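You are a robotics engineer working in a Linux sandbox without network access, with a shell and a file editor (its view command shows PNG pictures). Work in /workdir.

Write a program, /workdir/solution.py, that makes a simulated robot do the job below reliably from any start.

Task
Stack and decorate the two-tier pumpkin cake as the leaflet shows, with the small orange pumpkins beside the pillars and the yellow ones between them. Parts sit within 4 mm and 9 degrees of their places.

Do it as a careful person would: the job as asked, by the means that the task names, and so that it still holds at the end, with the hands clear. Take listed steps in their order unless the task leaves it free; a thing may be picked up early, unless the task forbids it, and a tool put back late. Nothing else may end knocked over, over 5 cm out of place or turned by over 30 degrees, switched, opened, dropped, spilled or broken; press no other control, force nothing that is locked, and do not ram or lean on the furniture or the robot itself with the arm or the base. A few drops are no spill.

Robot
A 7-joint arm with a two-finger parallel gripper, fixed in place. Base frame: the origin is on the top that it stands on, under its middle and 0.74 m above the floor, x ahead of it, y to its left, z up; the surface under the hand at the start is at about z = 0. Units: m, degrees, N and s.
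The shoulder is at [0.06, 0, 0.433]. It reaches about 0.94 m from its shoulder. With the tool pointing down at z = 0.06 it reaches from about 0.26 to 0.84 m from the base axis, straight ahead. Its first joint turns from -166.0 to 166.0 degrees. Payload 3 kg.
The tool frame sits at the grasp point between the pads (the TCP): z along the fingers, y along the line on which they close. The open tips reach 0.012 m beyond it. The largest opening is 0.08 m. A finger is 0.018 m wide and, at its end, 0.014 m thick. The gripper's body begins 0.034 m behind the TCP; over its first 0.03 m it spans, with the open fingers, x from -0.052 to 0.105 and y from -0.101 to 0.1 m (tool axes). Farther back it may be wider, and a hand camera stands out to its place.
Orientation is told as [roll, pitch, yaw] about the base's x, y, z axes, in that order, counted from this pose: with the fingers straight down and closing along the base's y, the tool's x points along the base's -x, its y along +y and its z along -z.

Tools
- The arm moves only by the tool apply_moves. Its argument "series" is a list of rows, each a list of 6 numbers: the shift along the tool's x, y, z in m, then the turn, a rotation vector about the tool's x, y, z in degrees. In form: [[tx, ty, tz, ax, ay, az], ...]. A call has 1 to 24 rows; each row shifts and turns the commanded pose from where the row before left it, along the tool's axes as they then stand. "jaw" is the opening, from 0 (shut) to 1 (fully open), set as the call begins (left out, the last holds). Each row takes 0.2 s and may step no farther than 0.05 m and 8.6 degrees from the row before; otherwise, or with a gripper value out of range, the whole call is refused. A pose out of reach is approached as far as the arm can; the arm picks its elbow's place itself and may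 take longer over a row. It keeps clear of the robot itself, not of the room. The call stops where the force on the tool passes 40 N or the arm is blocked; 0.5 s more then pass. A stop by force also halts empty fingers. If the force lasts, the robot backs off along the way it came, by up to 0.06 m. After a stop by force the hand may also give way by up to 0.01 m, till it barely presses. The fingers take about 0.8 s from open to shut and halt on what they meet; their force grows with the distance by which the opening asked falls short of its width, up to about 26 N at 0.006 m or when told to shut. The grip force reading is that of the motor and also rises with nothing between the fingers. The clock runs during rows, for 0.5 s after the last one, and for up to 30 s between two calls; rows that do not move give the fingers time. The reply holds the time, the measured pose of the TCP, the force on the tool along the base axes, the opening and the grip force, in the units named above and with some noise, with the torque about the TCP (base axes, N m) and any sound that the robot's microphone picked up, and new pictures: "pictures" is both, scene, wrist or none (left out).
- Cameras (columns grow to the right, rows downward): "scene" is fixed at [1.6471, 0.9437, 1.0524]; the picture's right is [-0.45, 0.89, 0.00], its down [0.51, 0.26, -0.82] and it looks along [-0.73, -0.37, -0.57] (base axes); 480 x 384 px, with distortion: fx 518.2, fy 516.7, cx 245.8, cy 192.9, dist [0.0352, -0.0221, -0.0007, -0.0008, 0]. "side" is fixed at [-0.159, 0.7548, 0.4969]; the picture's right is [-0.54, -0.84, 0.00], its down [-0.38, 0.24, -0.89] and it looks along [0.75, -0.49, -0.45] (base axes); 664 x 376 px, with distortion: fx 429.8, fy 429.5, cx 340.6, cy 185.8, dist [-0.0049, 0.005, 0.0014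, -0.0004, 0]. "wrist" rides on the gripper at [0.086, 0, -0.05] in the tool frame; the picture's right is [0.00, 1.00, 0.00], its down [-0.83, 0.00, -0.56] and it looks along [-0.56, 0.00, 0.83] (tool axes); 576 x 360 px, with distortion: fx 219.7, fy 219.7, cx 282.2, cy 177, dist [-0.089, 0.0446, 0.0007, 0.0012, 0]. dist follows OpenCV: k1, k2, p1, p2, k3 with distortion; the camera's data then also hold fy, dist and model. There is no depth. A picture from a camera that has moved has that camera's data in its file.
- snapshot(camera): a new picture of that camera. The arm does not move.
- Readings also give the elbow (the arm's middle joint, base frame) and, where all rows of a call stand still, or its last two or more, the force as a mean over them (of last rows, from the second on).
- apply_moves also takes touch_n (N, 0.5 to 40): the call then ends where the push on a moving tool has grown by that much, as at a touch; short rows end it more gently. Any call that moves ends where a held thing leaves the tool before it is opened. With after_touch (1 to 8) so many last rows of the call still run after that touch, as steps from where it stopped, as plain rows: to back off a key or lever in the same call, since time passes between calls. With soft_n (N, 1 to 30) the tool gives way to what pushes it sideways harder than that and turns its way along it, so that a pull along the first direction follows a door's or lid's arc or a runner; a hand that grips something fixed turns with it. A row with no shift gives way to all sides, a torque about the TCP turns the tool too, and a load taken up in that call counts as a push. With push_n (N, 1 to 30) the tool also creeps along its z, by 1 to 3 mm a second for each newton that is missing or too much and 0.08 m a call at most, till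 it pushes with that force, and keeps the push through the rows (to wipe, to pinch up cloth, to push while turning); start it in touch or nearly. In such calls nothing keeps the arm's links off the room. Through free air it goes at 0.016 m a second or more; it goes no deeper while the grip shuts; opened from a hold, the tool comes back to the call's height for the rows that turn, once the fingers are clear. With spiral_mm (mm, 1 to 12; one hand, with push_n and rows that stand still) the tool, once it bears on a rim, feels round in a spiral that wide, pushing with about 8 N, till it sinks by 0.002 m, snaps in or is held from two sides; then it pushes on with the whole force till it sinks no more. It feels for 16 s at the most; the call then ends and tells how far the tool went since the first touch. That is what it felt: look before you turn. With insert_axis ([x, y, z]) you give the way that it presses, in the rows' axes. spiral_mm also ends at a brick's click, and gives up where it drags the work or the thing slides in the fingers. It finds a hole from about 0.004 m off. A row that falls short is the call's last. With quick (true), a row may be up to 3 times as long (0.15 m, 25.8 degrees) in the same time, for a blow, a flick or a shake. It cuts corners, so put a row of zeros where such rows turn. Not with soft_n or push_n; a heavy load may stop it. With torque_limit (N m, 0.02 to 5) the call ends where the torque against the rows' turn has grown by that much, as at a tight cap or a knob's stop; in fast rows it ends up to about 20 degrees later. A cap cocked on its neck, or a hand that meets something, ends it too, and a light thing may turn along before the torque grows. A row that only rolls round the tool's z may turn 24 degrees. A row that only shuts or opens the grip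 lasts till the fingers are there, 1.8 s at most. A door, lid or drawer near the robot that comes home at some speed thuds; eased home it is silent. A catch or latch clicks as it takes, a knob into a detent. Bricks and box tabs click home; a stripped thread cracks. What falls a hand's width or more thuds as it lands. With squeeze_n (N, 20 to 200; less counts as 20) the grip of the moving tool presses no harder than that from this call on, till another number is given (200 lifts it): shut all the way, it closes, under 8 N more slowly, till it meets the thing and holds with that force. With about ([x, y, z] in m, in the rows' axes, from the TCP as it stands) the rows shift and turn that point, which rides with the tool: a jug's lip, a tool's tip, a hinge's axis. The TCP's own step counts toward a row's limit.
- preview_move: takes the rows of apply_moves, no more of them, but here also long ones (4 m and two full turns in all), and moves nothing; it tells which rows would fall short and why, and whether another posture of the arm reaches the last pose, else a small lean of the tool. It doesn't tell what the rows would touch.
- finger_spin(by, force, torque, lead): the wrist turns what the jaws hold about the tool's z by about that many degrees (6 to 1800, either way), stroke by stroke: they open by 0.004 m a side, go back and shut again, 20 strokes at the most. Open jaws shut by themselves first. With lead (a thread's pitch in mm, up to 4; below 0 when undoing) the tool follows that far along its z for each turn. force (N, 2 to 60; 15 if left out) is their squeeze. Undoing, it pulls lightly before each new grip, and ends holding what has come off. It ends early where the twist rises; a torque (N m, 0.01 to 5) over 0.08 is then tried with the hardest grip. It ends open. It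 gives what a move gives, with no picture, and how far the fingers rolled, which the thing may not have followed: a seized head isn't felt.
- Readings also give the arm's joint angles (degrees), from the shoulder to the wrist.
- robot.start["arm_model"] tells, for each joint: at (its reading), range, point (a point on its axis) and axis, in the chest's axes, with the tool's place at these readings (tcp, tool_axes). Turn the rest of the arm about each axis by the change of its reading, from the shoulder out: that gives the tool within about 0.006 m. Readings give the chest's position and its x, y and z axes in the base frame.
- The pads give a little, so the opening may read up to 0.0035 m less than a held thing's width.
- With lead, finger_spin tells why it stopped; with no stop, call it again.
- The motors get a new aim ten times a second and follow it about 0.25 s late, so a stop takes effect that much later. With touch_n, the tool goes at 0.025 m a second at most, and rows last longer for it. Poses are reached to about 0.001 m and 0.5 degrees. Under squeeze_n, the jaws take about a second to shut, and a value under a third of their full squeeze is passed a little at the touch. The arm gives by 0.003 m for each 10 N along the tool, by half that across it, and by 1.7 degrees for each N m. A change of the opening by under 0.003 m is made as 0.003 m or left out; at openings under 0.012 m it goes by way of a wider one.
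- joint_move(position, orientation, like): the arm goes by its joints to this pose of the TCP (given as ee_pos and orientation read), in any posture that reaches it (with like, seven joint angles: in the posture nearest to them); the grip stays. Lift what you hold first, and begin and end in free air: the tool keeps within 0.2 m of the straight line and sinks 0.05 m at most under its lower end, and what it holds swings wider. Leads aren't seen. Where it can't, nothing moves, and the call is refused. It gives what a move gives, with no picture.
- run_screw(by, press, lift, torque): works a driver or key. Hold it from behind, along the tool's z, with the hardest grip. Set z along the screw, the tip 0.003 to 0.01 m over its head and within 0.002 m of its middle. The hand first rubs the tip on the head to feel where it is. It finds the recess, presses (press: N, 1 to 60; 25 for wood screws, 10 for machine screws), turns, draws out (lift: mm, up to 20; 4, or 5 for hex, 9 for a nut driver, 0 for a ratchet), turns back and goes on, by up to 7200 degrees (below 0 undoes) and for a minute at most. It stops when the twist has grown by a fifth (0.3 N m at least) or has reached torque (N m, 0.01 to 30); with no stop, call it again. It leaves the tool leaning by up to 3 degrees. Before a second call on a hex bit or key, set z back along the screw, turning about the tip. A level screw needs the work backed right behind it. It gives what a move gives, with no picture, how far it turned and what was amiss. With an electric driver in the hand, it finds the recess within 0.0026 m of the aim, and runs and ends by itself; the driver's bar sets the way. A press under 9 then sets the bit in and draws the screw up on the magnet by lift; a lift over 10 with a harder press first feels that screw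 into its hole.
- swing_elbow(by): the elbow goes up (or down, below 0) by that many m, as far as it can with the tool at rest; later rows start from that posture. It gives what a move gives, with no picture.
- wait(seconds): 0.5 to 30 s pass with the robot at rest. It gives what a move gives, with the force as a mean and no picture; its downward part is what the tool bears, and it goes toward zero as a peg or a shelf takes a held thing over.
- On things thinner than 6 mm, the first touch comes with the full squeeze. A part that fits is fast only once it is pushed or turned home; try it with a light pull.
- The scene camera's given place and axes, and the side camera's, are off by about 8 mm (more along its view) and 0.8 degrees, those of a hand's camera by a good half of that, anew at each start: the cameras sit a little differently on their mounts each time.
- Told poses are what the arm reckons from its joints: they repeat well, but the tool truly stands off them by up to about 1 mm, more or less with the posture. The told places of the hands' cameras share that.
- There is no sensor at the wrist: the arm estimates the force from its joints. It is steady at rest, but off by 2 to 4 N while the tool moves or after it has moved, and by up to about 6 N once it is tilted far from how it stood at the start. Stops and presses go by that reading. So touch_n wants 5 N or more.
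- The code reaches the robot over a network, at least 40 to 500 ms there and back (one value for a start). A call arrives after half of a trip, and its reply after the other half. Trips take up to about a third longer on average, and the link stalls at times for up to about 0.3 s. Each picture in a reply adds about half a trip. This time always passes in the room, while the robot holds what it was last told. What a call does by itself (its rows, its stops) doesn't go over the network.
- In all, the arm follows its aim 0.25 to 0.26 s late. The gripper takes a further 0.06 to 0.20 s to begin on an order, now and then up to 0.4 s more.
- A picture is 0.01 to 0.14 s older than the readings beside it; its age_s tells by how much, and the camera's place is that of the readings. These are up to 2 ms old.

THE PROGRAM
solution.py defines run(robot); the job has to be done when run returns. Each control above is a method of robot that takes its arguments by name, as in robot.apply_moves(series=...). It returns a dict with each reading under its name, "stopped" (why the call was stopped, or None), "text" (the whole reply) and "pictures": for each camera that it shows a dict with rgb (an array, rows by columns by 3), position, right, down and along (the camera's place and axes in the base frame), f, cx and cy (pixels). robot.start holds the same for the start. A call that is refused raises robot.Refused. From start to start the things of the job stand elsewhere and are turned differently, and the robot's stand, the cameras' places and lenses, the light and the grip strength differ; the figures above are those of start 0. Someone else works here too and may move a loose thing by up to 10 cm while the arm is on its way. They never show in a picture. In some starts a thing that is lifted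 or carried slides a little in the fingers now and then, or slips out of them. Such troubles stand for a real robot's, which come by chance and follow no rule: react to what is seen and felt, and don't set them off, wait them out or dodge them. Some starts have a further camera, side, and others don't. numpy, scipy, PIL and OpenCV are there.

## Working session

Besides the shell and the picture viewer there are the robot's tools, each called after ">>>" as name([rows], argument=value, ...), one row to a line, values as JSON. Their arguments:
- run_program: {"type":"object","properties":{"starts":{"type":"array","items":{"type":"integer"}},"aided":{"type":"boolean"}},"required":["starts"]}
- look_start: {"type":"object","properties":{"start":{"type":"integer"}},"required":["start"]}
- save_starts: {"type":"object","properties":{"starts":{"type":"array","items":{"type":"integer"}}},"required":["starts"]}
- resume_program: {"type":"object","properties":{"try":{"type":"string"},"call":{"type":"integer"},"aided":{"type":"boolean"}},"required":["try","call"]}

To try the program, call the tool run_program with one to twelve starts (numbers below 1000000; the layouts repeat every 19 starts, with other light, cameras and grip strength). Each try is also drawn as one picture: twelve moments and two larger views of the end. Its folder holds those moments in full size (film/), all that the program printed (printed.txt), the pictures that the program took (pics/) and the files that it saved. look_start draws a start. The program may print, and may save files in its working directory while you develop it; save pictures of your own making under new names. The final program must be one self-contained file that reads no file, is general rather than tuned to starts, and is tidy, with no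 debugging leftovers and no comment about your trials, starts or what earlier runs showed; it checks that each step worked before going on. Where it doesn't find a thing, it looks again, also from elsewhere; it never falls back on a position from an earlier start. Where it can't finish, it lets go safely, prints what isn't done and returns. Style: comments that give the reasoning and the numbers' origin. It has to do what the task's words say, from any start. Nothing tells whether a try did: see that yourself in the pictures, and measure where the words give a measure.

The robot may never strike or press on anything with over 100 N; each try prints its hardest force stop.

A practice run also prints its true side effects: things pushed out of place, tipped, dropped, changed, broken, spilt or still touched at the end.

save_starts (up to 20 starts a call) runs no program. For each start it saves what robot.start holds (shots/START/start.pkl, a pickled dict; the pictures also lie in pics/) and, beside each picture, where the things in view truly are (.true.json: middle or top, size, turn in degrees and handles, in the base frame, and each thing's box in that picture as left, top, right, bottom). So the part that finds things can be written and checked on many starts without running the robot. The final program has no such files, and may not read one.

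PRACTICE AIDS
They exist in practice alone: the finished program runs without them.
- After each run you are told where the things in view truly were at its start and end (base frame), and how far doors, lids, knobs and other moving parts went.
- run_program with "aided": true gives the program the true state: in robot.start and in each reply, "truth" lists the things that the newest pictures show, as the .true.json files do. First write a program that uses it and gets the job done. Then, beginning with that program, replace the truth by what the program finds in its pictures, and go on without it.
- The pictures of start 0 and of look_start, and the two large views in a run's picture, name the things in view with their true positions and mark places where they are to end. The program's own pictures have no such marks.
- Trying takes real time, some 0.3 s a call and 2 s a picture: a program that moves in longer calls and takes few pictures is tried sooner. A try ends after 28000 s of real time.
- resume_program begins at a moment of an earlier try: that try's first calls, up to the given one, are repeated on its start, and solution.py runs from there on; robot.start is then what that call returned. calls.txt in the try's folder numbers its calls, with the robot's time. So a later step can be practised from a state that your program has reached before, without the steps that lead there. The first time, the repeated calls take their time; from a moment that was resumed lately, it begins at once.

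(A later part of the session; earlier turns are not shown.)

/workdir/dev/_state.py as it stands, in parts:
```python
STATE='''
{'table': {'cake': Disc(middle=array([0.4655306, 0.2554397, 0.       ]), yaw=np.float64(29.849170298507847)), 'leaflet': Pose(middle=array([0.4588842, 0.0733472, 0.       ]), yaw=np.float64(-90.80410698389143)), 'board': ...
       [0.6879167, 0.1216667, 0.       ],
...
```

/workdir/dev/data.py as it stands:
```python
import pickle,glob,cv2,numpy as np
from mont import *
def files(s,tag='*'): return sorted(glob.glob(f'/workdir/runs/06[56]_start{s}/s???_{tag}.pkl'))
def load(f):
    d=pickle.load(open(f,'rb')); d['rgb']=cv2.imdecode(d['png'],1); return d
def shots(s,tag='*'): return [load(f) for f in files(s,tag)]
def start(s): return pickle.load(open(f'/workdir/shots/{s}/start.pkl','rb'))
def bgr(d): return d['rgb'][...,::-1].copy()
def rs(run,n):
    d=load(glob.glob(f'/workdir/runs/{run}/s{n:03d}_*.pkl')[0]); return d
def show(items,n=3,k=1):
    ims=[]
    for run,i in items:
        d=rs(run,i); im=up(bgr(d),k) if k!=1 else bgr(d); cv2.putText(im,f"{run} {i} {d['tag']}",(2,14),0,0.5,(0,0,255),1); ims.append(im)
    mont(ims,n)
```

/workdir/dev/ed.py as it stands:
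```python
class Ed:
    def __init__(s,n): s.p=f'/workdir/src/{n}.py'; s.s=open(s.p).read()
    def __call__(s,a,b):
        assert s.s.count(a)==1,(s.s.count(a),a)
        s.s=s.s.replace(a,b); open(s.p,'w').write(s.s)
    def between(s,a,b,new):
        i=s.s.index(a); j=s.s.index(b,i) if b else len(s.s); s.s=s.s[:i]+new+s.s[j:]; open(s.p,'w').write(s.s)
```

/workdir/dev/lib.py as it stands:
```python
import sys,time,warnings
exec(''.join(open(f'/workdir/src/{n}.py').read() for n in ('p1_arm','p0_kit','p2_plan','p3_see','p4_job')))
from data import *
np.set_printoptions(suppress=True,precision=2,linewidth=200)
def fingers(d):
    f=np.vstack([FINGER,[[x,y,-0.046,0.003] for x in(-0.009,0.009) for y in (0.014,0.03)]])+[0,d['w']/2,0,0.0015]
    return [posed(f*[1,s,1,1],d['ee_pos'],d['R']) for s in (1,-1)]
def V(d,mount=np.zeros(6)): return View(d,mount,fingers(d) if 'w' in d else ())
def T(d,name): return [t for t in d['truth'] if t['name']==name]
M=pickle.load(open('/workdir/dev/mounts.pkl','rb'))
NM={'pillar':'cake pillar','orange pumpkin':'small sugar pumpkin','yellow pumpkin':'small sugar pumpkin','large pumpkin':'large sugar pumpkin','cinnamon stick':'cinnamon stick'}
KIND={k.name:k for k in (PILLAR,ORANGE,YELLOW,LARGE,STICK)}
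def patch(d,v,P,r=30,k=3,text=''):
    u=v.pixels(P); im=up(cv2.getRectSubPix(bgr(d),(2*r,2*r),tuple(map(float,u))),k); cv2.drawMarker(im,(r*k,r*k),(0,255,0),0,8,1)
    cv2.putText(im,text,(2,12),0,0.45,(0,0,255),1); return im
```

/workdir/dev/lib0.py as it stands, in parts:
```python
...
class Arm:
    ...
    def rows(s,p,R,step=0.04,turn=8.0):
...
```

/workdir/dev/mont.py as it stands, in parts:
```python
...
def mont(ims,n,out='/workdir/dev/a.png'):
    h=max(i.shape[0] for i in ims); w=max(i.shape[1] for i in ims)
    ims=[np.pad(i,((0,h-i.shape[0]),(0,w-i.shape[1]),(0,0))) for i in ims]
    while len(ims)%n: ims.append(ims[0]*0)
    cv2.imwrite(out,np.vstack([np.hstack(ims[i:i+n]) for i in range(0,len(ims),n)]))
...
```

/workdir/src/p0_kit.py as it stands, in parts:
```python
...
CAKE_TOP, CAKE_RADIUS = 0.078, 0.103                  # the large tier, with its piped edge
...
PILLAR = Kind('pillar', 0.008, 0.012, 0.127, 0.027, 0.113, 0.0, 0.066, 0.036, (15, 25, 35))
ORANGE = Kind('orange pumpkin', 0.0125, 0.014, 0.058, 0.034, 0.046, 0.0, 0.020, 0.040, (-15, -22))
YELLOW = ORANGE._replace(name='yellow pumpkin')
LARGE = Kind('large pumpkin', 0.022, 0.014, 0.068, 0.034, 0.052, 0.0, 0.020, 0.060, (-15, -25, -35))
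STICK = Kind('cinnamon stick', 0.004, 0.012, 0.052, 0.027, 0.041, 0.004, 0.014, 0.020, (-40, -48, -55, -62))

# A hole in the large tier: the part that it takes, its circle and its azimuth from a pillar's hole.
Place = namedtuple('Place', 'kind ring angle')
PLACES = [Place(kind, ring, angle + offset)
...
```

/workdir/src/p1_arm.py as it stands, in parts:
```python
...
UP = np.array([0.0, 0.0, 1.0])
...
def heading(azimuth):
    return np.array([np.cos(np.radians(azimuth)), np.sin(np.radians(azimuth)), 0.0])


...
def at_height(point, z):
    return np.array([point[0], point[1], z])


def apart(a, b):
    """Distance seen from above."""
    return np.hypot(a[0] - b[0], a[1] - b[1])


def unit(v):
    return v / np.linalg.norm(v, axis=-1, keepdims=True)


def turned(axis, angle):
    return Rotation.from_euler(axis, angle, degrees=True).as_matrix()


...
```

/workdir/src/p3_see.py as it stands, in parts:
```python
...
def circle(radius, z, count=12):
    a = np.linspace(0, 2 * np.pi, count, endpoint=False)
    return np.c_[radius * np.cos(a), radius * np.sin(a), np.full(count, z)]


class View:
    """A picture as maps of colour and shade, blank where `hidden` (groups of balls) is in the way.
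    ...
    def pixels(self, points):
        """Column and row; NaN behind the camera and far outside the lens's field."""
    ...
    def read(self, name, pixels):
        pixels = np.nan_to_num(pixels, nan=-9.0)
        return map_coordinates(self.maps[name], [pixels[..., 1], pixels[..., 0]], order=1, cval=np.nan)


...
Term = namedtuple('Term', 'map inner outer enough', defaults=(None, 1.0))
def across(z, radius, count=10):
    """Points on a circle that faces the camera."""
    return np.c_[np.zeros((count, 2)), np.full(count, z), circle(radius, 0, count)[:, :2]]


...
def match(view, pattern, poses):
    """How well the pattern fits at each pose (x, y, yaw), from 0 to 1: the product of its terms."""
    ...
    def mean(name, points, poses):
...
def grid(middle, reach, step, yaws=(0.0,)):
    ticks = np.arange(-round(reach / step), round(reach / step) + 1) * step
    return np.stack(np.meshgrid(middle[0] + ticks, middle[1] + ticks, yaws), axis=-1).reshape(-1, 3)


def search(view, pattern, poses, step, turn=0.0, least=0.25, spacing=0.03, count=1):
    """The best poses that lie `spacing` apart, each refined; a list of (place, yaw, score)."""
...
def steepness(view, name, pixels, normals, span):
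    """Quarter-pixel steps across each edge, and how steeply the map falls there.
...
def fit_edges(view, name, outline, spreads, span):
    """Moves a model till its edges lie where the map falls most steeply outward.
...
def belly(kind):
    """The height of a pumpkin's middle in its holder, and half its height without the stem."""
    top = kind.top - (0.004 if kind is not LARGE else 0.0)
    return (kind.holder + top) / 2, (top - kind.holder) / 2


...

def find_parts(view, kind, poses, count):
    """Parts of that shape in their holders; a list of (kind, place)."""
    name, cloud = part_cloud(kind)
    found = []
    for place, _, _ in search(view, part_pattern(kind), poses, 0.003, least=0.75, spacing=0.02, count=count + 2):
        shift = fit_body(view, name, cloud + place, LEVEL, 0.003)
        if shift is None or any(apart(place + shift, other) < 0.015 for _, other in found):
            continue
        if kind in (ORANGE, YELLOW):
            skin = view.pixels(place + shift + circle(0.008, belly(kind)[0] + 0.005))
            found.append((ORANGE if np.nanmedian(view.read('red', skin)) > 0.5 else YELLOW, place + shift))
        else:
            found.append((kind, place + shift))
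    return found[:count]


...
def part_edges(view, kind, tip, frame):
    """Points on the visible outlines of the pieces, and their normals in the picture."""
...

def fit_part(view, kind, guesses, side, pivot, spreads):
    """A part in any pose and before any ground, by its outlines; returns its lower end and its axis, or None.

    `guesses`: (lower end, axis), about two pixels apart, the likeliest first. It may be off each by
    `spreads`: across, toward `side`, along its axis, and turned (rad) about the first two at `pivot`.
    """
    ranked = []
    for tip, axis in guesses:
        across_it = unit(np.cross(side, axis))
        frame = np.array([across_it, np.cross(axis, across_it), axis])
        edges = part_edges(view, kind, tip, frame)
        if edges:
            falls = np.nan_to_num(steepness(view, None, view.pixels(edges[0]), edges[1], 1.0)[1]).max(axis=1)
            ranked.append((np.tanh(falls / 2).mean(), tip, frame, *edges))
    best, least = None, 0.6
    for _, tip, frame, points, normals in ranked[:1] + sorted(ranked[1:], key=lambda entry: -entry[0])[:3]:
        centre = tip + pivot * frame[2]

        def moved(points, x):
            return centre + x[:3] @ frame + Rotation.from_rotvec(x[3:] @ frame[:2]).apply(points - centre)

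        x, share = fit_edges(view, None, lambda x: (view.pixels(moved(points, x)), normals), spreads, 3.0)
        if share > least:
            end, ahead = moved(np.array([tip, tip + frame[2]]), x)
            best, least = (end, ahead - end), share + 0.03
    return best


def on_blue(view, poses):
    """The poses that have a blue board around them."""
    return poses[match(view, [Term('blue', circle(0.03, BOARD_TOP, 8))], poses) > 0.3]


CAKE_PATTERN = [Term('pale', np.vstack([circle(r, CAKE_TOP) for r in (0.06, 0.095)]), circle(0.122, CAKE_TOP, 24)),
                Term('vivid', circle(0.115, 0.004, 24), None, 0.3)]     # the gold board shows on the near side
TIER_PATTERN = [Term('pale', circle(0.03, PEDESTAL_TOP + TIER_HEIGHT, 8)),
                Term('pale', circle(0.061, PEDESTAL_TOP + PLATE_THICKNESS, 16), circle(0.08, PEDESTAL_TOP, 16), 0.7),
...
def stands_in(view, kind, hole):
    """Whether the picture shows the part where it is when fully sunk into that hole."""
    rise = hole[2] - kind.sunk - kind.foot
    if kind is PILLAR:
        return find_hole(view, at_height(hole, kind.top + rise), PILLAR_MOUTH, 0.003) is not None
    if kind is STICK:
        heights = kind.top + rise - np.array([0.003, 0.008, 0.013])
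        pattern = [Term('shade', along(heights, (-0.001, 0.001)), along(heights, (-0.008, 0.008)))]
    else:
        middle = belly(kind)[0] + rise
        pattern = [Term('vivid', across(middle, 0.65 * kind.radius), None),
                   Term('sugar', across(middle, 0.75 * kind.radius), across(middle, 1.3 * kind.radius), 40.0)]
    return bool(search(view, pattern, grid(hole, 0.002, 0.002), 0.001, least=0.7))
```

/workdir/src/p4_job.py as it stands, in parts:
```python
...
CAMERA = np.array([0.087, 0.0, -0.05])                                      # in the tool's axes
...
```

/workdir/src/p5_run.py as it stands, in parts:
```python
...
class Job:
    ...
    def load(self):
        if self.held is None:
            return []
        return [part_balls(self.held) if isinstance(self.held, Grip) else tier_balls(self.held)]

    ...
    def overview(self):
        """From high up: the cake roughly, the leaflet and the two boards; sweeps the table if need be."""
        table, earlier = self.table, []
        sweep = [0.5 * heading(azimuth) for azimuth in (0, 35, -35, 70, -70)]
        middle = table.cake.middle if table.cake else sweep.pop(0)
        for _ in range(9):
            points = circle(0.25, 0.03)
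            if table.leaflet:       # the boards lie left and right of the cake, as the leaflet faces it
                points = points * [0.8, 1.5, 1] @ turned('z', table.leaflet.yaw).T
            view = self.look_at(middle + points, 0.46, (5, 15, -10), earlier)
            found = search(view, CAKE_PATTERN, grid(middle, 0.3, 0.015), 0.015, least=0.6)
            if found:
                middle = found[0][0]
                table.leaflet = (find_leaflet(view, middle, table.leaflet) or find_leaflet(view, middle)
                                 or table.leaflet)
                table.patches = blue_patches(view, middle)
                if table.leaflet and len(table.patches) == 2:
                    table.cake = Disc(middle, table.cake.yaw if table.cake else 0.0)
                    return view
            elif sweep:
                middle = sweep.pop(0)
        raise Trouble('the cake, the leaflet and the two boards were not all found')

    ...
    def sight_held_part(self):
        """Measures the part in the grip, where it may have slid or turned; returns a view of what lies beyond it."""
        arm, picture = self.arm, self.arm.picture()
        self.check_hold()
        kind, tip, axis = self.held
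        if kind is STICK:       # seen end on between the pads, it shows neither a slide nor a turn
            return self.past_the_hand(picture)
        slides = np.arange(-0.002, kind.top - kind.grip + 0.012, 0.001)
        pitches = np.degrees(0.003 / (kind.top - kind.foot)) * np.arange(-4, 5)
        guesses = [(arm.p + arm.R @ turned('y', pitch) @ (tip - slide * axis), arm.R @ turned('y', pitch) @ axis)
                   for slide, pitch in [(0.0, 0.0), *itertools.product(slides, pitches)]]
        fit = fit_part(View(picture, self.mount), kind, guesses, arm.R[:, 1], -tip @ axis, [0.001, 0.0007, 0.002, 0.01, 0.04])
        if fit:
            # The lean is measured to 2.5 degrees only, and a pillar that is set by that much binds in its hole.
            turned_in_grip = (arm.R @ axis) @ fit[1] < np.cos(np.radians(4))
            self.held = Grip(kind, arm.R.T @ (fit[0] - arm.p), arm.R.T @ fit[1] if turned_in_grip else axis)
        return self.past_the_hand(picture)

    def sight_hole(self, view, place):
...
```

View /workdir/dev/a.png

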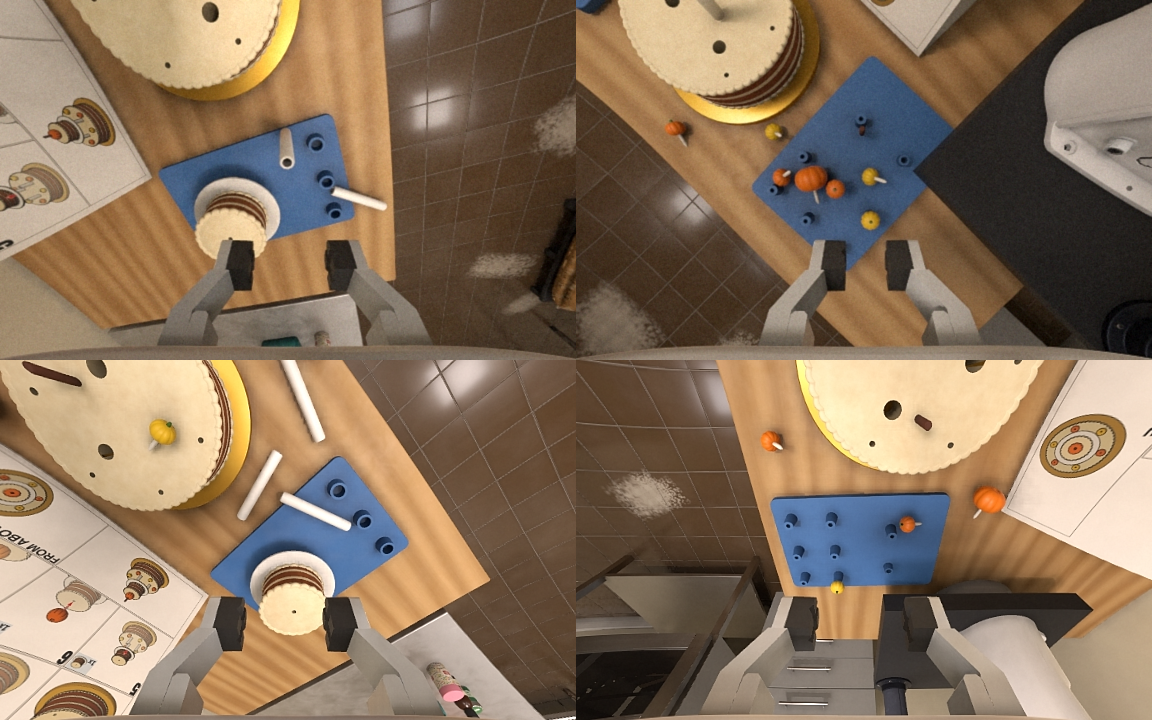

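```bash
cd /workdir/dev; cat > t9.py <<'E'
from lib import *
fs=sorted(glob.glob('/workdir/runs/1[5-7]*_start*/s???_overview.pkl')+glob.glob('/workdir/runs/06[56]_start*/s???_overview.pkl'))
print(len(fs)); bad=0; rows=[]
for f in fs:
    d=load(f); c=T(d,'large cake tier')
    if not c: continue
    v=V(d); c=at_height(c[0]['centre'],0)
    fo=search(v,CAKE_PATTERN,grid(c,0.3,0.015),0.015,least=0.3,spacing=0.1,count=3)
    tr=max([s for p,_,s in fo if apart(p,c)<0.04]+[0]); fa=max([s for p,_,s in fo if apart(p,c)>0.04]+[0])
    P=CAKE_PATTERN+[Term('warm',circle(0.075,CAKE_TOP,16),None,0.5)]
    fo=search(v,P,grid(c,0.3,0.015),0.015,least=0.3,spacing=0.1,count=3)
    tr2=max([s for p,_,s in fo if apart(p,c)<0.04]+[0]); fa2=max([s for p,_,s in fo if apart(p,c)>0.04]+[0])
    rows.append((tr-fa,f[14:40],tr,fa,tr2,fa2))
rows.sort()
for r in rows[:14]: print('%s true %.2f false %.2f | %.2f %.2f'%r[1:])
print(min(r[2] for r in rows),min(r[4] for r in rows))
show([('175_start1',0)],1)
E
python t9.py 2>&1 | tail -18
```

```text
50
156_start22/s000_overview. true 0.67 false 0.66 | 0.73 0.56
156_start19/s000_overview. true 0.62 false 0.45 | 0.67 0.47
175_start1/s000_overview.p true 0.92 false 0.70 | 0.76 0.67
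156_start27/s000_overview. true 0.95 false 0.71 | 1.05 0.74
165_start27/s000_overview. true 0.95 false 0.71 | 1.04 0.73
157_start26/s038_overview. true 0.90 false 0.63 | 0.98 0.64
157_start27/s000_overview. true 0.95 false 0.68 | 1.04 0.71
157_start26/s050_overview. true 0.90 false 0.62 | 0.99 0.61
157_start26/s044_overview. true 0.90 false 0.61 | 0.99 0.61
157_start26/s000_overview. true 0.93 false 0.64 | 0.98 0.65
165_start26/s000_overview. true 0.92 false 0.63 | 0.97 0.64
165_start23/s056_overview. true 0.98 false 0.68 | 1.07 0.73
156_start23/s000_overview. true 0.99 false 0.69 | 0.73 0.71
165_start23/s039_overview. true 0.98 false 0.67 | 1.07 0.72
0.6236495463701015 0.5027555272266206
```

View /workdir/dev/a.png

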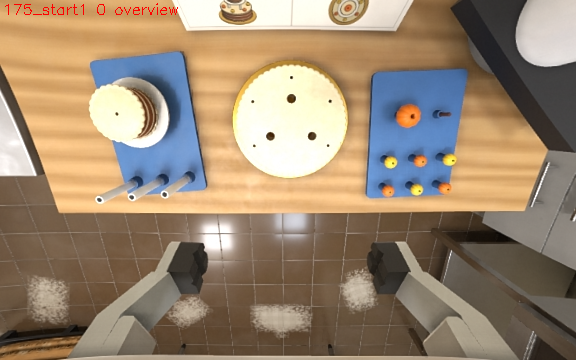

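>>> save_starts(starts=[100,102,103,105,106,107,108,109,110,111,112,113,114,116,117,118,119,120,121,122])

```text
shots/100: start.pkl, pics/000_scene.true.json, pics/000_wrist.true.json, pics/000_side.true.json
shots/102: start.pkl, pics/000_scene.true.json, pics/000_wrist.true.json, pics/000_side.true.json
shots/103: start.pkl, pics/000_scene.true.json, pics/000_wrist.true.json, pics/000_side.true.json
shots/105: start.pkl, pics/000_scene.true.json, pics/000_wrist.true.json, pics/000_side.true.json
shots/106: start.pkl, pics/000_scene.true.json, pics/000_wrist.true.json, pics/000_side.true.json
shots/107: start.pkl, pics/000_scene.true.json, pics/000_wrist.true.json, pics/000_side.true.json
shots/108: start.pkl, pics/000_scene.true.json, pics/000_wrist.true.json, pics/000_side.true.json
shots/109: start.pkl, pics/000_scene.true.json, pics/000_wrist.true.json, pics/000_side.true.json
shots/110: start.pkl, pics/000_scene.true.json, pics/000_wrist.true.json, pics/000_side.true.json
shots/111: start.pkl, pics/000_scene.true.json, pics/000_wrist.true.json, pics/000_side.true.json
shots/112: start.pkl, pics/000_scene.true.json, pics/000_wrist.true.json, pics/000_side.true.json
shots/113: start.pkl, pics/000_scene.true.json, pics/000_wrist.true.json, pics/000_side.true.json
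shots/114: start.pkl, pics/000_scene.true.json, pics/000_wrist.true.json, pics/000_side.true.json
shots/116: start.pkl, pics/000_scene.true.json, pics/000_wrist.true.json, pics/000_side.true.json
shots/117: start.pkl, pics/000_scene.true.json, pics/000_wrist.true.json, pics/000_side.true.json
shots/118: start.pkl, pics/000_scene.true.json, pics/000_wrist.true.json, pics/000_side.true.json
shots/119: start.pkl, pics/000_scene.true.json, pics/000_wrist.true.json, pics/000_side.true.json
shots/120: start.pkl, pics/000_scene.true.json, pics/000_wrist.true.json, pics/000_side.true.json
shots/121: start.pkl, pics/000_scene.true.json, pics/000_wrist.true.json, pics/000_side.true.json
shots/122: start.pkl, pics/000_scene.true.json, pics/000_wrist.true.json, pics/000_side.true.json
```

```bash
cd /workdir/dev; python - <<'E'
from lib import *
show([('156_start22',0),('156_start19',0),('156_start23',0),('165_start27',0)],2)
E
ls ../shots | tr '\n' ' '
```

```text
0 1 10 100 102 103 105 106 107 108 109 11 110 111 112 113 114 116 117 118 119 12 120 121 122 13 14 15 16 17 18 2 3 4 5 6 7 8 9 
```

View /workdir/dev/a.png

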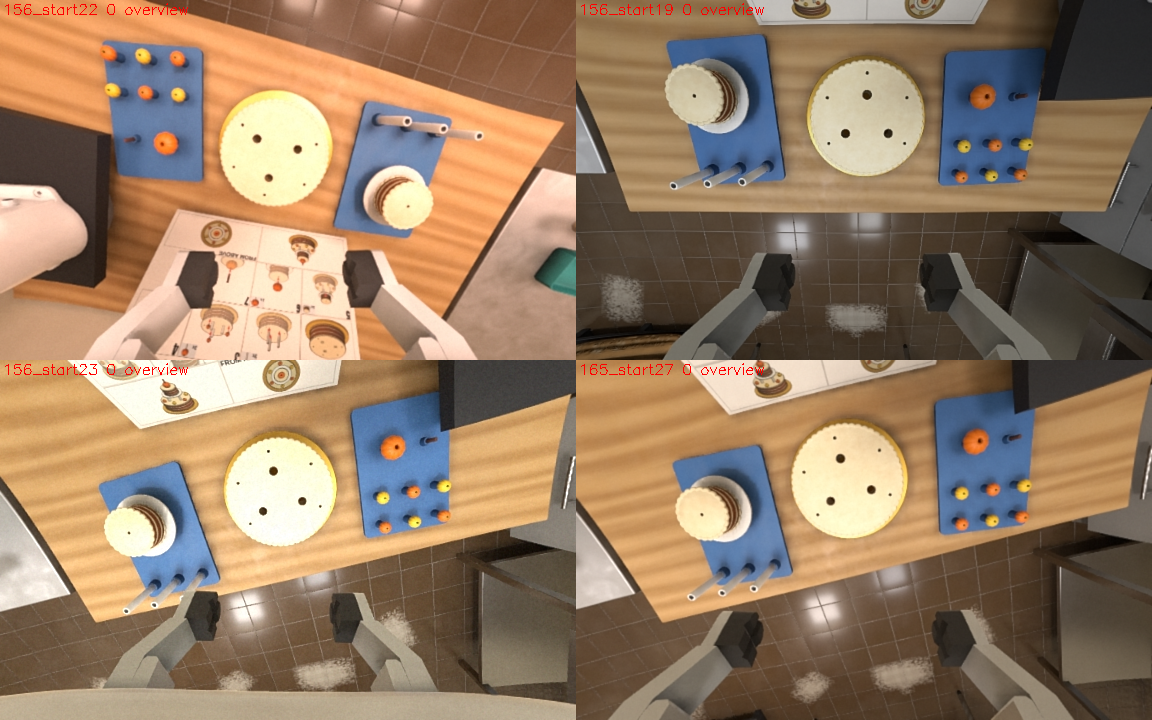

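```bash
cd /workdir/dev; cat > t9.py <<'E'
from lib import *
import json
fs=sorted(glob.glob('/workdir/runs/1[5-7]*_start*/s???_overview.pkl')+glob.glob('/workdir/runs/06[56]_start*/s???_overview.pkl'))
rows=[]
P=[Term('pale',circle(0.09,CAKE_TOP,24)[i::1][:6],circle(0.122,CAKE_TOP,24)[i:i+6],0.6) for i in (0,6,12,18)]
for f in fs:
    d=load(f); c=T(d,'large cake tier')
    if not c: continue
    v=V(d); c=at_height(c[0]['centre'],0)
    fo=search(v,P,grid(c+0.007,0.3,0.015),0.015,least=0.1,spacing=0.1,count=3)
    tr=max([s for p,_,s in fo if apart(p,c)<0.04]+[0]); fa=max([s for p,_,s in fo if apart(p,c)>0.04]+[0])
    rows.append((tr-fa,f[14:40],tr,fa,match(v,P,grid(c+0.007,0.03,0.015)).max()))
rows.sort()
for r in rows[:5]: print('%s true %.2f false %.2f coarse %.2f'%r[1:])
print(min(r[2] for r in rows),max(r[3] for r in rows),min(r[4] for r in rows))
out=[]
for s in sorted(map(int,os.listdir('/workdir/shots'))) if (os:=__import__('os')) else []:
    p=start(s)['pictures']['wrist']; v=View(p); t=json.load(open(f'/workdir/shots/{s}/pics/000_scene.true.json')); t=t if isinstance(t,list) else t.get('things',t)
    c=[u for u in t if u['name']=='large cake tier']
    if not c: continue
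    c=at_height(c[0]['centre'],0); R,B=v.maps['R'],v.maps['B']; v.maps['w']=(R-B)/(R+B)
    m=lambda P,n='w': np.nanmedian(v.read(n,v.pixels(P)))
    w=v.maps['w']; out.append((s,m(c+circle(0.065,CAKE_TOP,40)),m(c+circle(0.14,0,40)),np.percentile(w,1),m(c+circle(0.065,CAKE_TOP,40),'R')))
o=np.array(out)
for i,n in enumerate(('icing','wood','blue','icingR'),1):
    k=np.argsort(o[:,i]); k=k[np.isfinite(o[k,i])]; print(n,len(k),[(int(o[j,0]),round(o[j,i],2)) for j in list(k[:3])+list(k[-3:])])
E
python t9.py 2>&1 | grep -v Warn | sed 's/np.float64//g' | tail -14
```

```text
156_start19/s000_overview. true 0.94 false 0.25 coarse 0.91
171_start25/s046_overview. true 1.20 false 0.33 coarse 1.17
156_start19/s001_overview. true 1.05 false 0.16 coarse 1.03
165_start27/s015_overview. true 1.36 false 0.43 coarse 1.36
157_start26/s050_overview. true 1.15 false 0.17 coarse 1.12
0.9358225699301895 0.42669168571216487 0.9149205618418345
icing 34 [(1, (0.03)), (8, (0.08)), (111, (0.09)), (119, (0.18)), (0, (0.18)), (16, (0.2))]
wood 34 [(3, (0.15)), (11, (0.25)), (110, (0.25)), (18, (0.34)), (16, (0.34)), (117, (0.35))]
blue 34 [(111, (-0.38)), (116, (-0.37)), (4, (-0.36)), (122, (-0.27)), (100, (-0.26)), (18, (-0.25))]
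icingR 34 [(108, (216.25)), (110, (220.11)), (0, (222.74)), (12, (256.78)), (107, (256.78)), (1, (256.84))]
```

```bash
cd /workdir/dev; python - <<'E'
from ed import Ed
e=Ed('p3_see')
e("""TIER_PATTERN = [""","""CAKE_FROM_ABOVE = [Term('pale', inner, outer, 0.6)      # an edge in each quarter, unlike a corner of the leaflet
                   for inner, outer in zip(*(np.split(circle(r, CAKE_TOP, 24), 4) for r in (0.09, 0.122)))]
TIER_PATTERN = [""")
s=open('../src/p3_see.py').read()
a=s.index("def fit_part("); b=s.index("def on_blue(")
new='''def part_frame(axis, side):
    across_it = unit(np.cross(side, axis))
    return np.array([across_it, np.cross(axis, across_it), axis])


def clearest(views, kind, guesses, count):
    """Those of the guesses (lower end, axis) whose outlines lie on the most edges."""
    def clarity(view, tip, axis):
        edges = part_edges(view, kind, tip, part_frame(axis, view.axes[:, 0]))
        if not edges:
            return 0.0
        return np.tanh(np.nan_to_num(steepness(view, None, view.pixels(edges[0]), edges[1], 1.0)[1]).max(axis=1) / 2).mean()

    return sorted(guesses, key=lambda guess: -sum(clarity(view, *guess) for view in views))[:count]


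PartFit = namedtuple('PartFit', 'tip axis share')


def fit_part(view, kind, guess, side, pivot, spreads):
    """A part in any pose and before any ground, by its outlines; `share` is 0 if they aren't there.

    The guess (lower end, axis) may be off by two pixels, and by `spreads`: across, toward `side`,
    along its axis, and turned (rad) about the first two at `pivot` over its lower end.
    """
    tip, frame = guess[0], part_frame(guess[1], side)
    centre, edges = tip + pivot * frame[2], part_edges(view, kind, tip, frame)

    def moved(points, x):
        return centre + x[:3] @ frame + Rotation.from_rotvec(x[3:] @ frame[:2]).apply(points - centre)

    x, share = fit_edges(view, None, lambda x: (view.pixels(moved(edges[0], x)), edges[1]), spreads, 3.0) if edges else (None, 0)
    if x is None:
        return PartFit(*guess[:2], 0.0)
    end, ahead = moved(np.array([tip, tip + frame[2]]), x)
    return PartFit(end, ahead - end, share)


def find_lying(view, kind, near, reach, ground):
    """Where such a part seems to lie on that height: a list of (middle, yaw).

    Nothing here is as rich in blue as a pillar, or as poor in it as the stick.
    """
    z, half = ground + kind.radius, (kind.top - kind.foot) / 2
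    if kind in (PILLAR, STICK):
        spine, step, turn = np.array([[x * half, 0, z] for x in np.linspace(-0.85, 0.85, 7)]), 0.002 + kind.radius / 2, 0.36 / half
        sides = [(spine, spine + [0, s * (kind.radius + 0.005), 0]) for s in (-1, 1)]
        ends = [np.array([[[s * (half - 0.006), 0, z]], [[s * (half + 0.009), 0, z]]]) for s in (-1, 1)]
        pattern = [Term('B', *pair[::1 if kind is PILLAR else -1], 25.0) for pair in sides + ends]
    else:
        pattern, step, turn = pumpkin_pattern(kind, z), 0.004, 0.0
    poses = grid(near, reach, step, np.arange(0, 180, turn or 180))
    found = [(at_height(p, z), yaw) for p, yaw, _ in search(view, pattern, poses, step, turn, least=0.6, spacing=0.02, count=4)]
    return [(p, yaw) for p, yaw in found if turn or pumpkin_kind(view, kind, p) is kind]


def fit_lying(views, kind, sightings):
    """The pose of a fallen part from what `find_lying` gave in views from two sides; None if it isn't one."""
    rays = [np.eye(3) - np.outer(*[unit(p - view.origin)] * 2) for view, (p, _) in zip(views, sightings)]
    middle = np.linalg.solve(sum(rays), sum(ray @ view.origin for ray, view in zip(rays, views)))
    if kind in (PILLAR, STICK):
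        pivot, yaws, tilts = (kind.top - kind.foot) / 2, [yaw + end for _, yaw in sightings for end in (0, 180)], (82, 90, 98)
    else:
        pivot, yaws, tilts = belly(kind)[0] - kind.foot, range(0, 360, 10), (20, 45, *RESTING_TILTS)
    axes = [turned('yz', [tilt, yaw]) @ UP for tilt in tilts for yaw in yaws]
    best, least = None, 0.6
    for guess in clearest(views, kind, [(middle - pivot * axis, axis) for axis in axes], 5):
        fits = [guess]
        for view in views * 3:      # each view settles what lies across its line of sight
            fits.append(fit_part(view, kind, fits[-1], np.cross(UP, guess[1]), pivot, [0.0015] * 3 + [0.08] * 2))
        share = np.mean([fit.share for fit in fits[-2:]])
        if share > least:
            best, least = fits[-1], share
    return best


'''
s=s[:a]+new+s[b:]
open('../src/p3_see.py','w').write(s)
e=Ed('p3_see')
e("""def find_parts(view, kind, poses, count):
""","""def pumpkin_pattern(kind, z):
    \"\"\"On any ground; `z` is the height of its middle.\"\"\"
    return [Term('vivid', across(z, 0.65 * kind.radius)),
            Term('sugar', across(z, 0.75 * kind.radius), across(z, 1.3 * kind.radius), 40.0)]


def pumpkin_kind(view, shape, middle):
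    \"\"\"Tells the small ones apart by their colour; other kinds stay as they are.\"\"\"
    if shape not in (ORANGE, YELLOW):
        return shape
    return ORANGE if np.nanmedian(view.read('red', view.pixels(middle + circle(0.008, 0.005)))) > 0.5 else YELLOW


def find_parts(view, kind, poses, count):
""")
e("""        if shift is None or any(apart(place + shift, other) < 0.015 for _, other in found):
            continue
        if kind in (ORANGE, YELLOW):
            skin = view.pixels(place + shift + circle(0.008, belly(kind)[0] + 0.005))
            found.append((ORANGE if np.nanmedian(view.read('red', skin)) > 0.5 else YELLOW, place + shift))
        else:
            found.append((kind, place + shift))
""","""        if shift is not None and all(apart(place + shift, other) > 0.015 for _, other in found):
            found.append((pumpkin_kind(view, kind, at_height(place + shift, belly(kind)[0])), place + shift))
""")
e("""        middle = belly(kind)[0] + rise
        pattern = [Term('vivid', across(middle, 0.65 * kind.radius), None),
                   Term('sugar', across(middle, 0.75 * kind.radius), across(middle, 1.3 * kind.radius), 40.0)]
""","""        pattern = pumpkin_pattern(kind, belly(kind)[0] + rise)
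""")
e=Ed('p0_kit')
e("""
# A hole in the large tier""","""RESTING_TILTS = (66, 90, 136)       # a fallen pumpkin lies on its pick, its flank or its stem

# A hole in the large tier""")
e=Ed('p5_run')
e("found = search(view, CAKE_PATTERN, grid(middle, 0.3, 0.015), 0.015, least=0.6)","found = search(view, CAKE_FROM_ABOVE, grid(middle, 0.3, 0.015), 0.015, least=0.6)")
e("""        guesses = [(arm.p + arm.R @ turned('y', pitch) @ (tip - slide * axis), arm.R @ turned('y', pitch) @ axis)
                   for slide, pitch in [(0.0, 0.0), *itertools.product(slides, pitches)]]
        fit = fit_part(View(picture, self.mount), kind, guesses, arm.R[:, 1], -tip @ axis, [0.001, 0.0007, 0.002, 0.01, 0.04])
        if fit:
""","""        guesses = [(arm.p + arm.R @ turned('y', pitch) @ (tip - slide * axis), arm.R @ turned('y', pitch) @ axis)
                   for slide, pitch in itertools.product(slides, pitches)]
        fit, least = None, 0.6
        for guess in [(arm.p + arm.R @ tip, arm.R @ axis)] + clearest([view], kind, guesses, 3):
            other = fit_part(view, kind, guess, arm.R[:, 1], -tip @ axis, [0.001, 0.0007, 0.002, 0.01, 0.04])
            if other.share > least:
                fit, least = other, other.share + 0.03
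        if fit:
""")
e("""        kind, tip, axis = self.held
        if kind is STICK:       # seen end on between the pads, it shows neither a slide nor a turn
""","""        view, (kind, tip, axis) = View(picture, self.mount), self.held
        if kind is STICK and axis @ unit(CAMERA) > 0.85:    # seen end on, it shows neither a slide nor a turn
""")
E
cat > t10.py <<'E'
from lib import *
import time
for run in ('175_start0','175_start12'):
    fs=sorted(glob.glob(f'/workdir/runs/{run}/s*_dropview.pkl'))
    for f in fs[1::2]:
        d=load(f); v=V(d,d['mount']); near=d['position']+np.array(d['along'])*0.3; line=[]
        for kind in (PILLAR,ORANGE,YELLOW,LARGE,STICK):
            t0=time.time(); tr=[t for t in T(d,NM[kind.name])]
            fo=[(g,)+x for g in (0.006,CAKE_TOP) for x in find_lying(v,kind,near if g<0.01 else T(d,'large cake tier')[0]['centre'] if T(d,'large cake tier') else near,0.2 if g<0.01 else 0.1,g)]
            hit=set(); fa=0
            for g,p,y in fo:
                ds=[np.linalg.norm(v.pixels(np.array(t['centre']))-v.pixels(p)) for t in tr]
                if ds and np.nanmin(ds)<14: hit.add(int(np.nanargmin(ds)))
                else: fa+=1
            lying=[i for i,t in enumerate(tr) if t['tilt']>30 and t['centre'][2]>0 and np.abs(np.array(t['centre'])-near)[:2].max()<0.19]
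            line.append('%s %d/%d f%d %.1fs'%(kind.name[0],len(hit&set(lying)),len(lying),fa,time.time()-t0))
        print(f[14:33],' | '.join(line))
E
python t10.py 2>&1 | grep -v -i "warn\|nanm"
```

```text
175_start0/s009_dro p 0/0 f8 0.8s | o 0/0 f0 0.1s | y 0/0 f7 0.1s | l 0/0 f4 0.1s | c 0/0 f8 0.5s
175_start0/s012_dro p 0/0 f7 0.7s | o 0/1 f0 0.1s | y 0/1 f4 0.1s | l 0/0 f2 0.1s | c 0/0 f7 0.6s
175_start0/s015_dro p 0/0 f6 0.6s | o 0/2 f1 0.1s | y 0/2 f0 0.1s | l 0/0 f4 0.1s | c 0/0 f7 0.5s
175_start0/s018_dro p 1/1 f5 0.5s | o 0/0 f1 0.0s | y 0/0 f5 0.1s | l 0/0 f6 0.1s | c 0/0 f8 0.4s
175_start0/s021_dro p 0/0 f4 0.5s | o 1/1 f0 0.1s | y 0/1 f0 0.1s | l 0/0 f0 0.1s | c 0/0 f3 0.4s
175_start0/s024_dro p 0/0 f7 0.6s | o 1/3 f2 0.1s | y 0/3 f3 0.1s | l 0/0 f3 0.1s | c 0/0 f7 0.4s
175_start0/s027_dro p 0/0 f8 0.6s | o 0/3 f1 0.1s | y 1/3 f4 0.1s | l 1/1 f6 0.1s | c 0/0 f7 0.6s
175_start0/s030_dro p 0/0 f8 0.7s | o 0/3 f1 0.1s | y 1/3 f3 0.1s | l 1/1 f4 0.1s | c 0/0 f7 0.6s
175_start0/s034_dro p 0/0 f6 0.6s | o 0/4 f2 0.1s | y 1/4 f3 0.1s | l 1/1 f6 0.1s | c 0/0 f7 0.6s
175_start0/s037_dro p 1/1 f5 0.8s | o 0/0 f0 0.1s | y 0/0 f6 0.1s | l 0/0 f4 0.1s | c 0/0 f8 0.6s
175_start12/s009_dr p 0/0 f8 0.6s | o 0/0 f0 0.1s | y 0/0 f8 0.1s | l 0/0 f7 0.1s | c 0/0 f8 0.5s
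175_start12/s012_dr p 0/0 f8 0.7s | o 0/0 f0 0.1s | y 0/0 f5 0.1s | l 0/0 f1 0.1s | c 0/0 f8 0.4s
175_start12/s015_dr p 0/0 f8 0.5s | o 0/0 f3 0.1s | y 0/0 f1 0.1s | l 0/0 f4 0.1s | c 0/0 f8 0.5s
175_start12/s018_dr p 1/1 f7 0.5s | o 1/1 f0 0.1s | y 0/1 f7 0.1s | l 0/0 f8 0.1s | c 0/0 f8 0.4s
175_start12/s021_dr p 0/0 f8 0.5s | o 1/1 f0 0.1s | y 0/1 f0 0.1s | l 0/0 f0 0.1s | c 0/0 f7 0.4s
175_start12/s024_dr p 1/1 f6 0.6s | o 0/1 f0 0.1s | y 1/1 f2 0.1s | l 0/0 f5 0.1s | c 0/0 f8 0.4s
175_start12/s027_dr p 0/0 f8 0.5s | o 1/1 f1 0.1s | y 0/1 f0 0.1s | l 1/1 f2 0.1s | c 0/0 f7 0.4s
175_start12/s030_dr p 0/0 f8 0.6s | o 1/2 f0 0.1s | y 1/2 f3 0.1s | l 1/1 f4 0.1s | c 0/0 f6 0.5s
175_start12/s033_dr p 0/0 f8 0.5s | o 2/2 f1 0.1s | y 0/2 f1 0.0s | l 0/0 f4 0.0s | c 0/0 f7 0.5s
175_start12/s036_dr p 0/0 f8 0.7s | o 1/2 f2 0.1s | y 0/2 f5 0.1s | l 1/1 f7 0.1s | c 0/0 f6 0.4s
175_start12/s039_dr p 2/3 f6 0.6s | o 0/2 f0 0.1s | y 1/2 f6 0.1s | l 0/0 f7 0.1s | c 0/0 f7 0.5s
```

```bash
cd /workdir/dev; cat > t11.py <<'E'
from lib import *
ims=[]
for run,n in (('175_start0',18),('175_start0',34),('175_start12',33),('175_start12',39)):
        d=rs(run,n); v=V(d,d['mount']); near=d['position']+np.array(d['along'])*0.3; im=bgr(d)
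        for kind in (PILLAR,ORANGE,YELLOW,LARGE,STICK):
            for p,y in find_lying(v,kind,near,0.2,0.006):
                u=tuple(v.pixels(p).astype(int).tolist()); cv2.putText(im,kind.name[0],(u[0]-4,u[1]+4),0,0.5,(0,255,0),1)
                if kind in (PILLAR,STICK):
                    h=(kind.top-kind.foot)/2*heading(y); a,b=v.pixels([p-h,p+h]).astype(int).tolist(); cv2.line(im,a,b,(255,0,255),1)
        ims.append(im)
mont(ims,2)
E
python t11.py 2>&1 | grep -v -i "warn\|nanm"
```

```text
(no output)
```

View /workdir/dev/a.png

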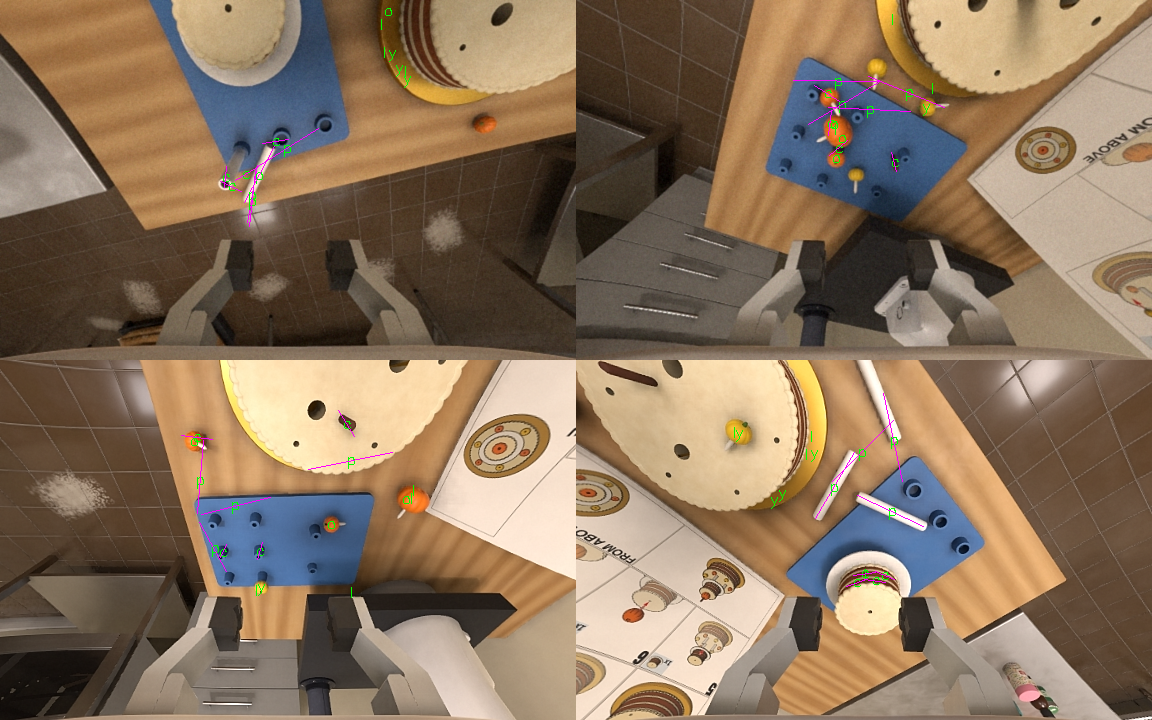

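```bash
cd /workdir/dev; python - <<'E'
s=open('../src/p3_see.py').read()
a=s.index("def find_lying("); b=s.index("def fit_lying(")
new='''def rod_pattern(kind, z):
    """Lying along x. Nothing here is as rich in blue as a pillar, or as poor in it as the stick."""
    half = (kind.top - kind.foot) / 2
    spine = np.array([[x * (half - 0.005), 0, z] for x in np.linspace(-1, 1, 8)])
    pairs = [(piece, piece + [0, s * (kind.radius + 0.004), 0]) for piece in np.split(spine, 4) for s in (-1, 1)]
    pairs += [(spine[:1], spine[:1] - [0.013, 0, 0]), (spine[-1:], spine[-1:] + [0.013, 0, 0])]
    if kind is PILLAR:
        return [Term('pale', spine)] + [Term('B', on, off, 25.0) for on, off in pairs]
    return [Term('red', spine)] + [Term('B', off, on, 25.0) for on, off in pairs]


def find_lying(view, kind, near, reach, ground):
    """Where such a part seems to lie on that height: a list of (middle, yaw)."""
    z = ground + kind.radius
    if kind in (PILLAR, STICK):
        pattern, step, turn = rod_pattern(kind, z), 0.001 + kind.radius / 2, 0.3 / (kind.top - kind.foot) * 2
    else:
        pattern, step, turn = pumpkin_pattern(kind, z, quarters=4), 0.004, 0.0
    poses = grid(near, reach, step, np.arange(0, 180, turn or 180))
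    found = search(view, pattern, poses, step, turn, least=0.9, spacing=0.02, count=6)
    return [(at_height(p, z), yaw) for p, yaw, _ in found if pumpkin_kind(view, kind, at_height(p, z)) is kind]


'''
s=s[:a]+new+s[b:]
a=s.index("def pumpkin_pattern("); b=s.index("def pumpkin_kind(")
new='''def pumpkin_pattern(kind, z, quarters=1):
    """On any ground; `z` is the height of its middle. Judged by quarters, it must stand out all round."""
    inner, outer = (np.split(across(z, share * kind.radius, 12), quarters) for share in (0.7, 1.3))
    return [Term('vivid', across(z, 0.65 * kind.radius))] + [Term('sugar', *pair, 40.0) for pair in zip(inner, outer)]


'''
s=s[:a]+new+s[b:]
open('../src/p3_see.py','w').write(s)
E
python t11.py 2>&1 | grep -v -i "warn\|nanm";python t10.py 2>&1 | grep -v -i "warn\|nanm" | sed 's/ [0-9.]*s//g'
```

```text
175_start0/s009_dro p 0/0 f0 | o 0/0 f0 | y 0/0 f0 | l 0/0 f0 | c 0/0 f0
175_start0/s012_dro p 0/0 f0 | o 1/1 f0 | y 0/1 f0 | l 0/0 f0 | c 0/0 f0
175_start0/s015_dro p 0/0 f0 | o 0/2 f0 | y 0/2 f0 | l 0/0 f0 | c 0/0 f8
175_start0/s018_dro p 1/1 f1 | o 0/0 f0 | y 0/0 f0 | l 0/0 f0 | c 0/0 f3
175_start0/s021_dro p 0/0 f0 | o 1/1 f0 | y 0/1 f0 | l 0/0 f0 | c 0/0 f1
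175_start0/s024_dro p 0/0 f0 | o 1/3 f0 | y 2/3 f0 | l 0/0 f1 | c 0/0 f0
175_start0/s027_dro p 0/0 f0 | o 1/3 f0 | y 2/3 f1 | l 1/1 f1 | c 0/0 f0
175_start0/s030_dro p 0/0 f0 | o 1/3 f0 | y 1/3 f0 | l 1/1 f1 | c 0/0 f5
175_start0/s034_dro p 0/0 f0 | o 1/4 f0 | y 3/4 f1 | l 1/1 f2 | c 0/0 f1
175_start0/s037_dro p 1/1 f0 | o 0/0 f0 | y 0/0 f0 | l 0/0 f0 | c 0/0 f5
175_start12/s009_dr p 0/0 f0 | o 0/0 f0 | y 0/0 f1 | l 0/0 f1 | c 0/0 f3
175_start12/s012_dr p 0/0 f0 | o 0/0 f0 | y 0/0 f1 | l 0/0 f0 | c 0/0 f0
175_start12/s015_dr p 0/0 f0 | o 0/0 f0 | y 0/0 f0 | l 0/0 f0 | c 0/0 f8
175_start12/s018_dr p 1/1 f1 | o 1/1 f0 | y 0/1 f3 | l 0/0 f0 | c 0/0 f0
175_start12/s021_dr p 0/0 f0 | o 1/1 f0 | y 0/1 f0 | l 0/0 f0 | c 0/0 f0
175_start12/s024_dr p 1/1 f0 | o 0/1 f0 | y 1/1 f1 | l 0/0 f1 | c 0/0 f0
175_start12/s027_dr p 0/0 f0 | o 1/1 f0 | y 0/1 f0 | l 1/1 f0 | c 0/0 f1
175_start12/s030_dr p 0/0 f0 | o 1/2 f0 | y 1/2 f1 | l 1/1 f1 | c 0/0 f0
175_start12/s033_dr p 0/0 f0 | o 2/2 f0 | y 0/2 f0 | l 0/0 f0 | c 0/0 f1
175_start12/s036_dr p 0/0 f0 | o 1/2 f0 | y 0/2 f0 | l 1/1 f2 | c 0/0 f1
175_start12/s039_dr p 2/3 f0 | o 0/2 f0 | y 1/2 f0 | l 0/0 f4 | c 0/0 f8
```

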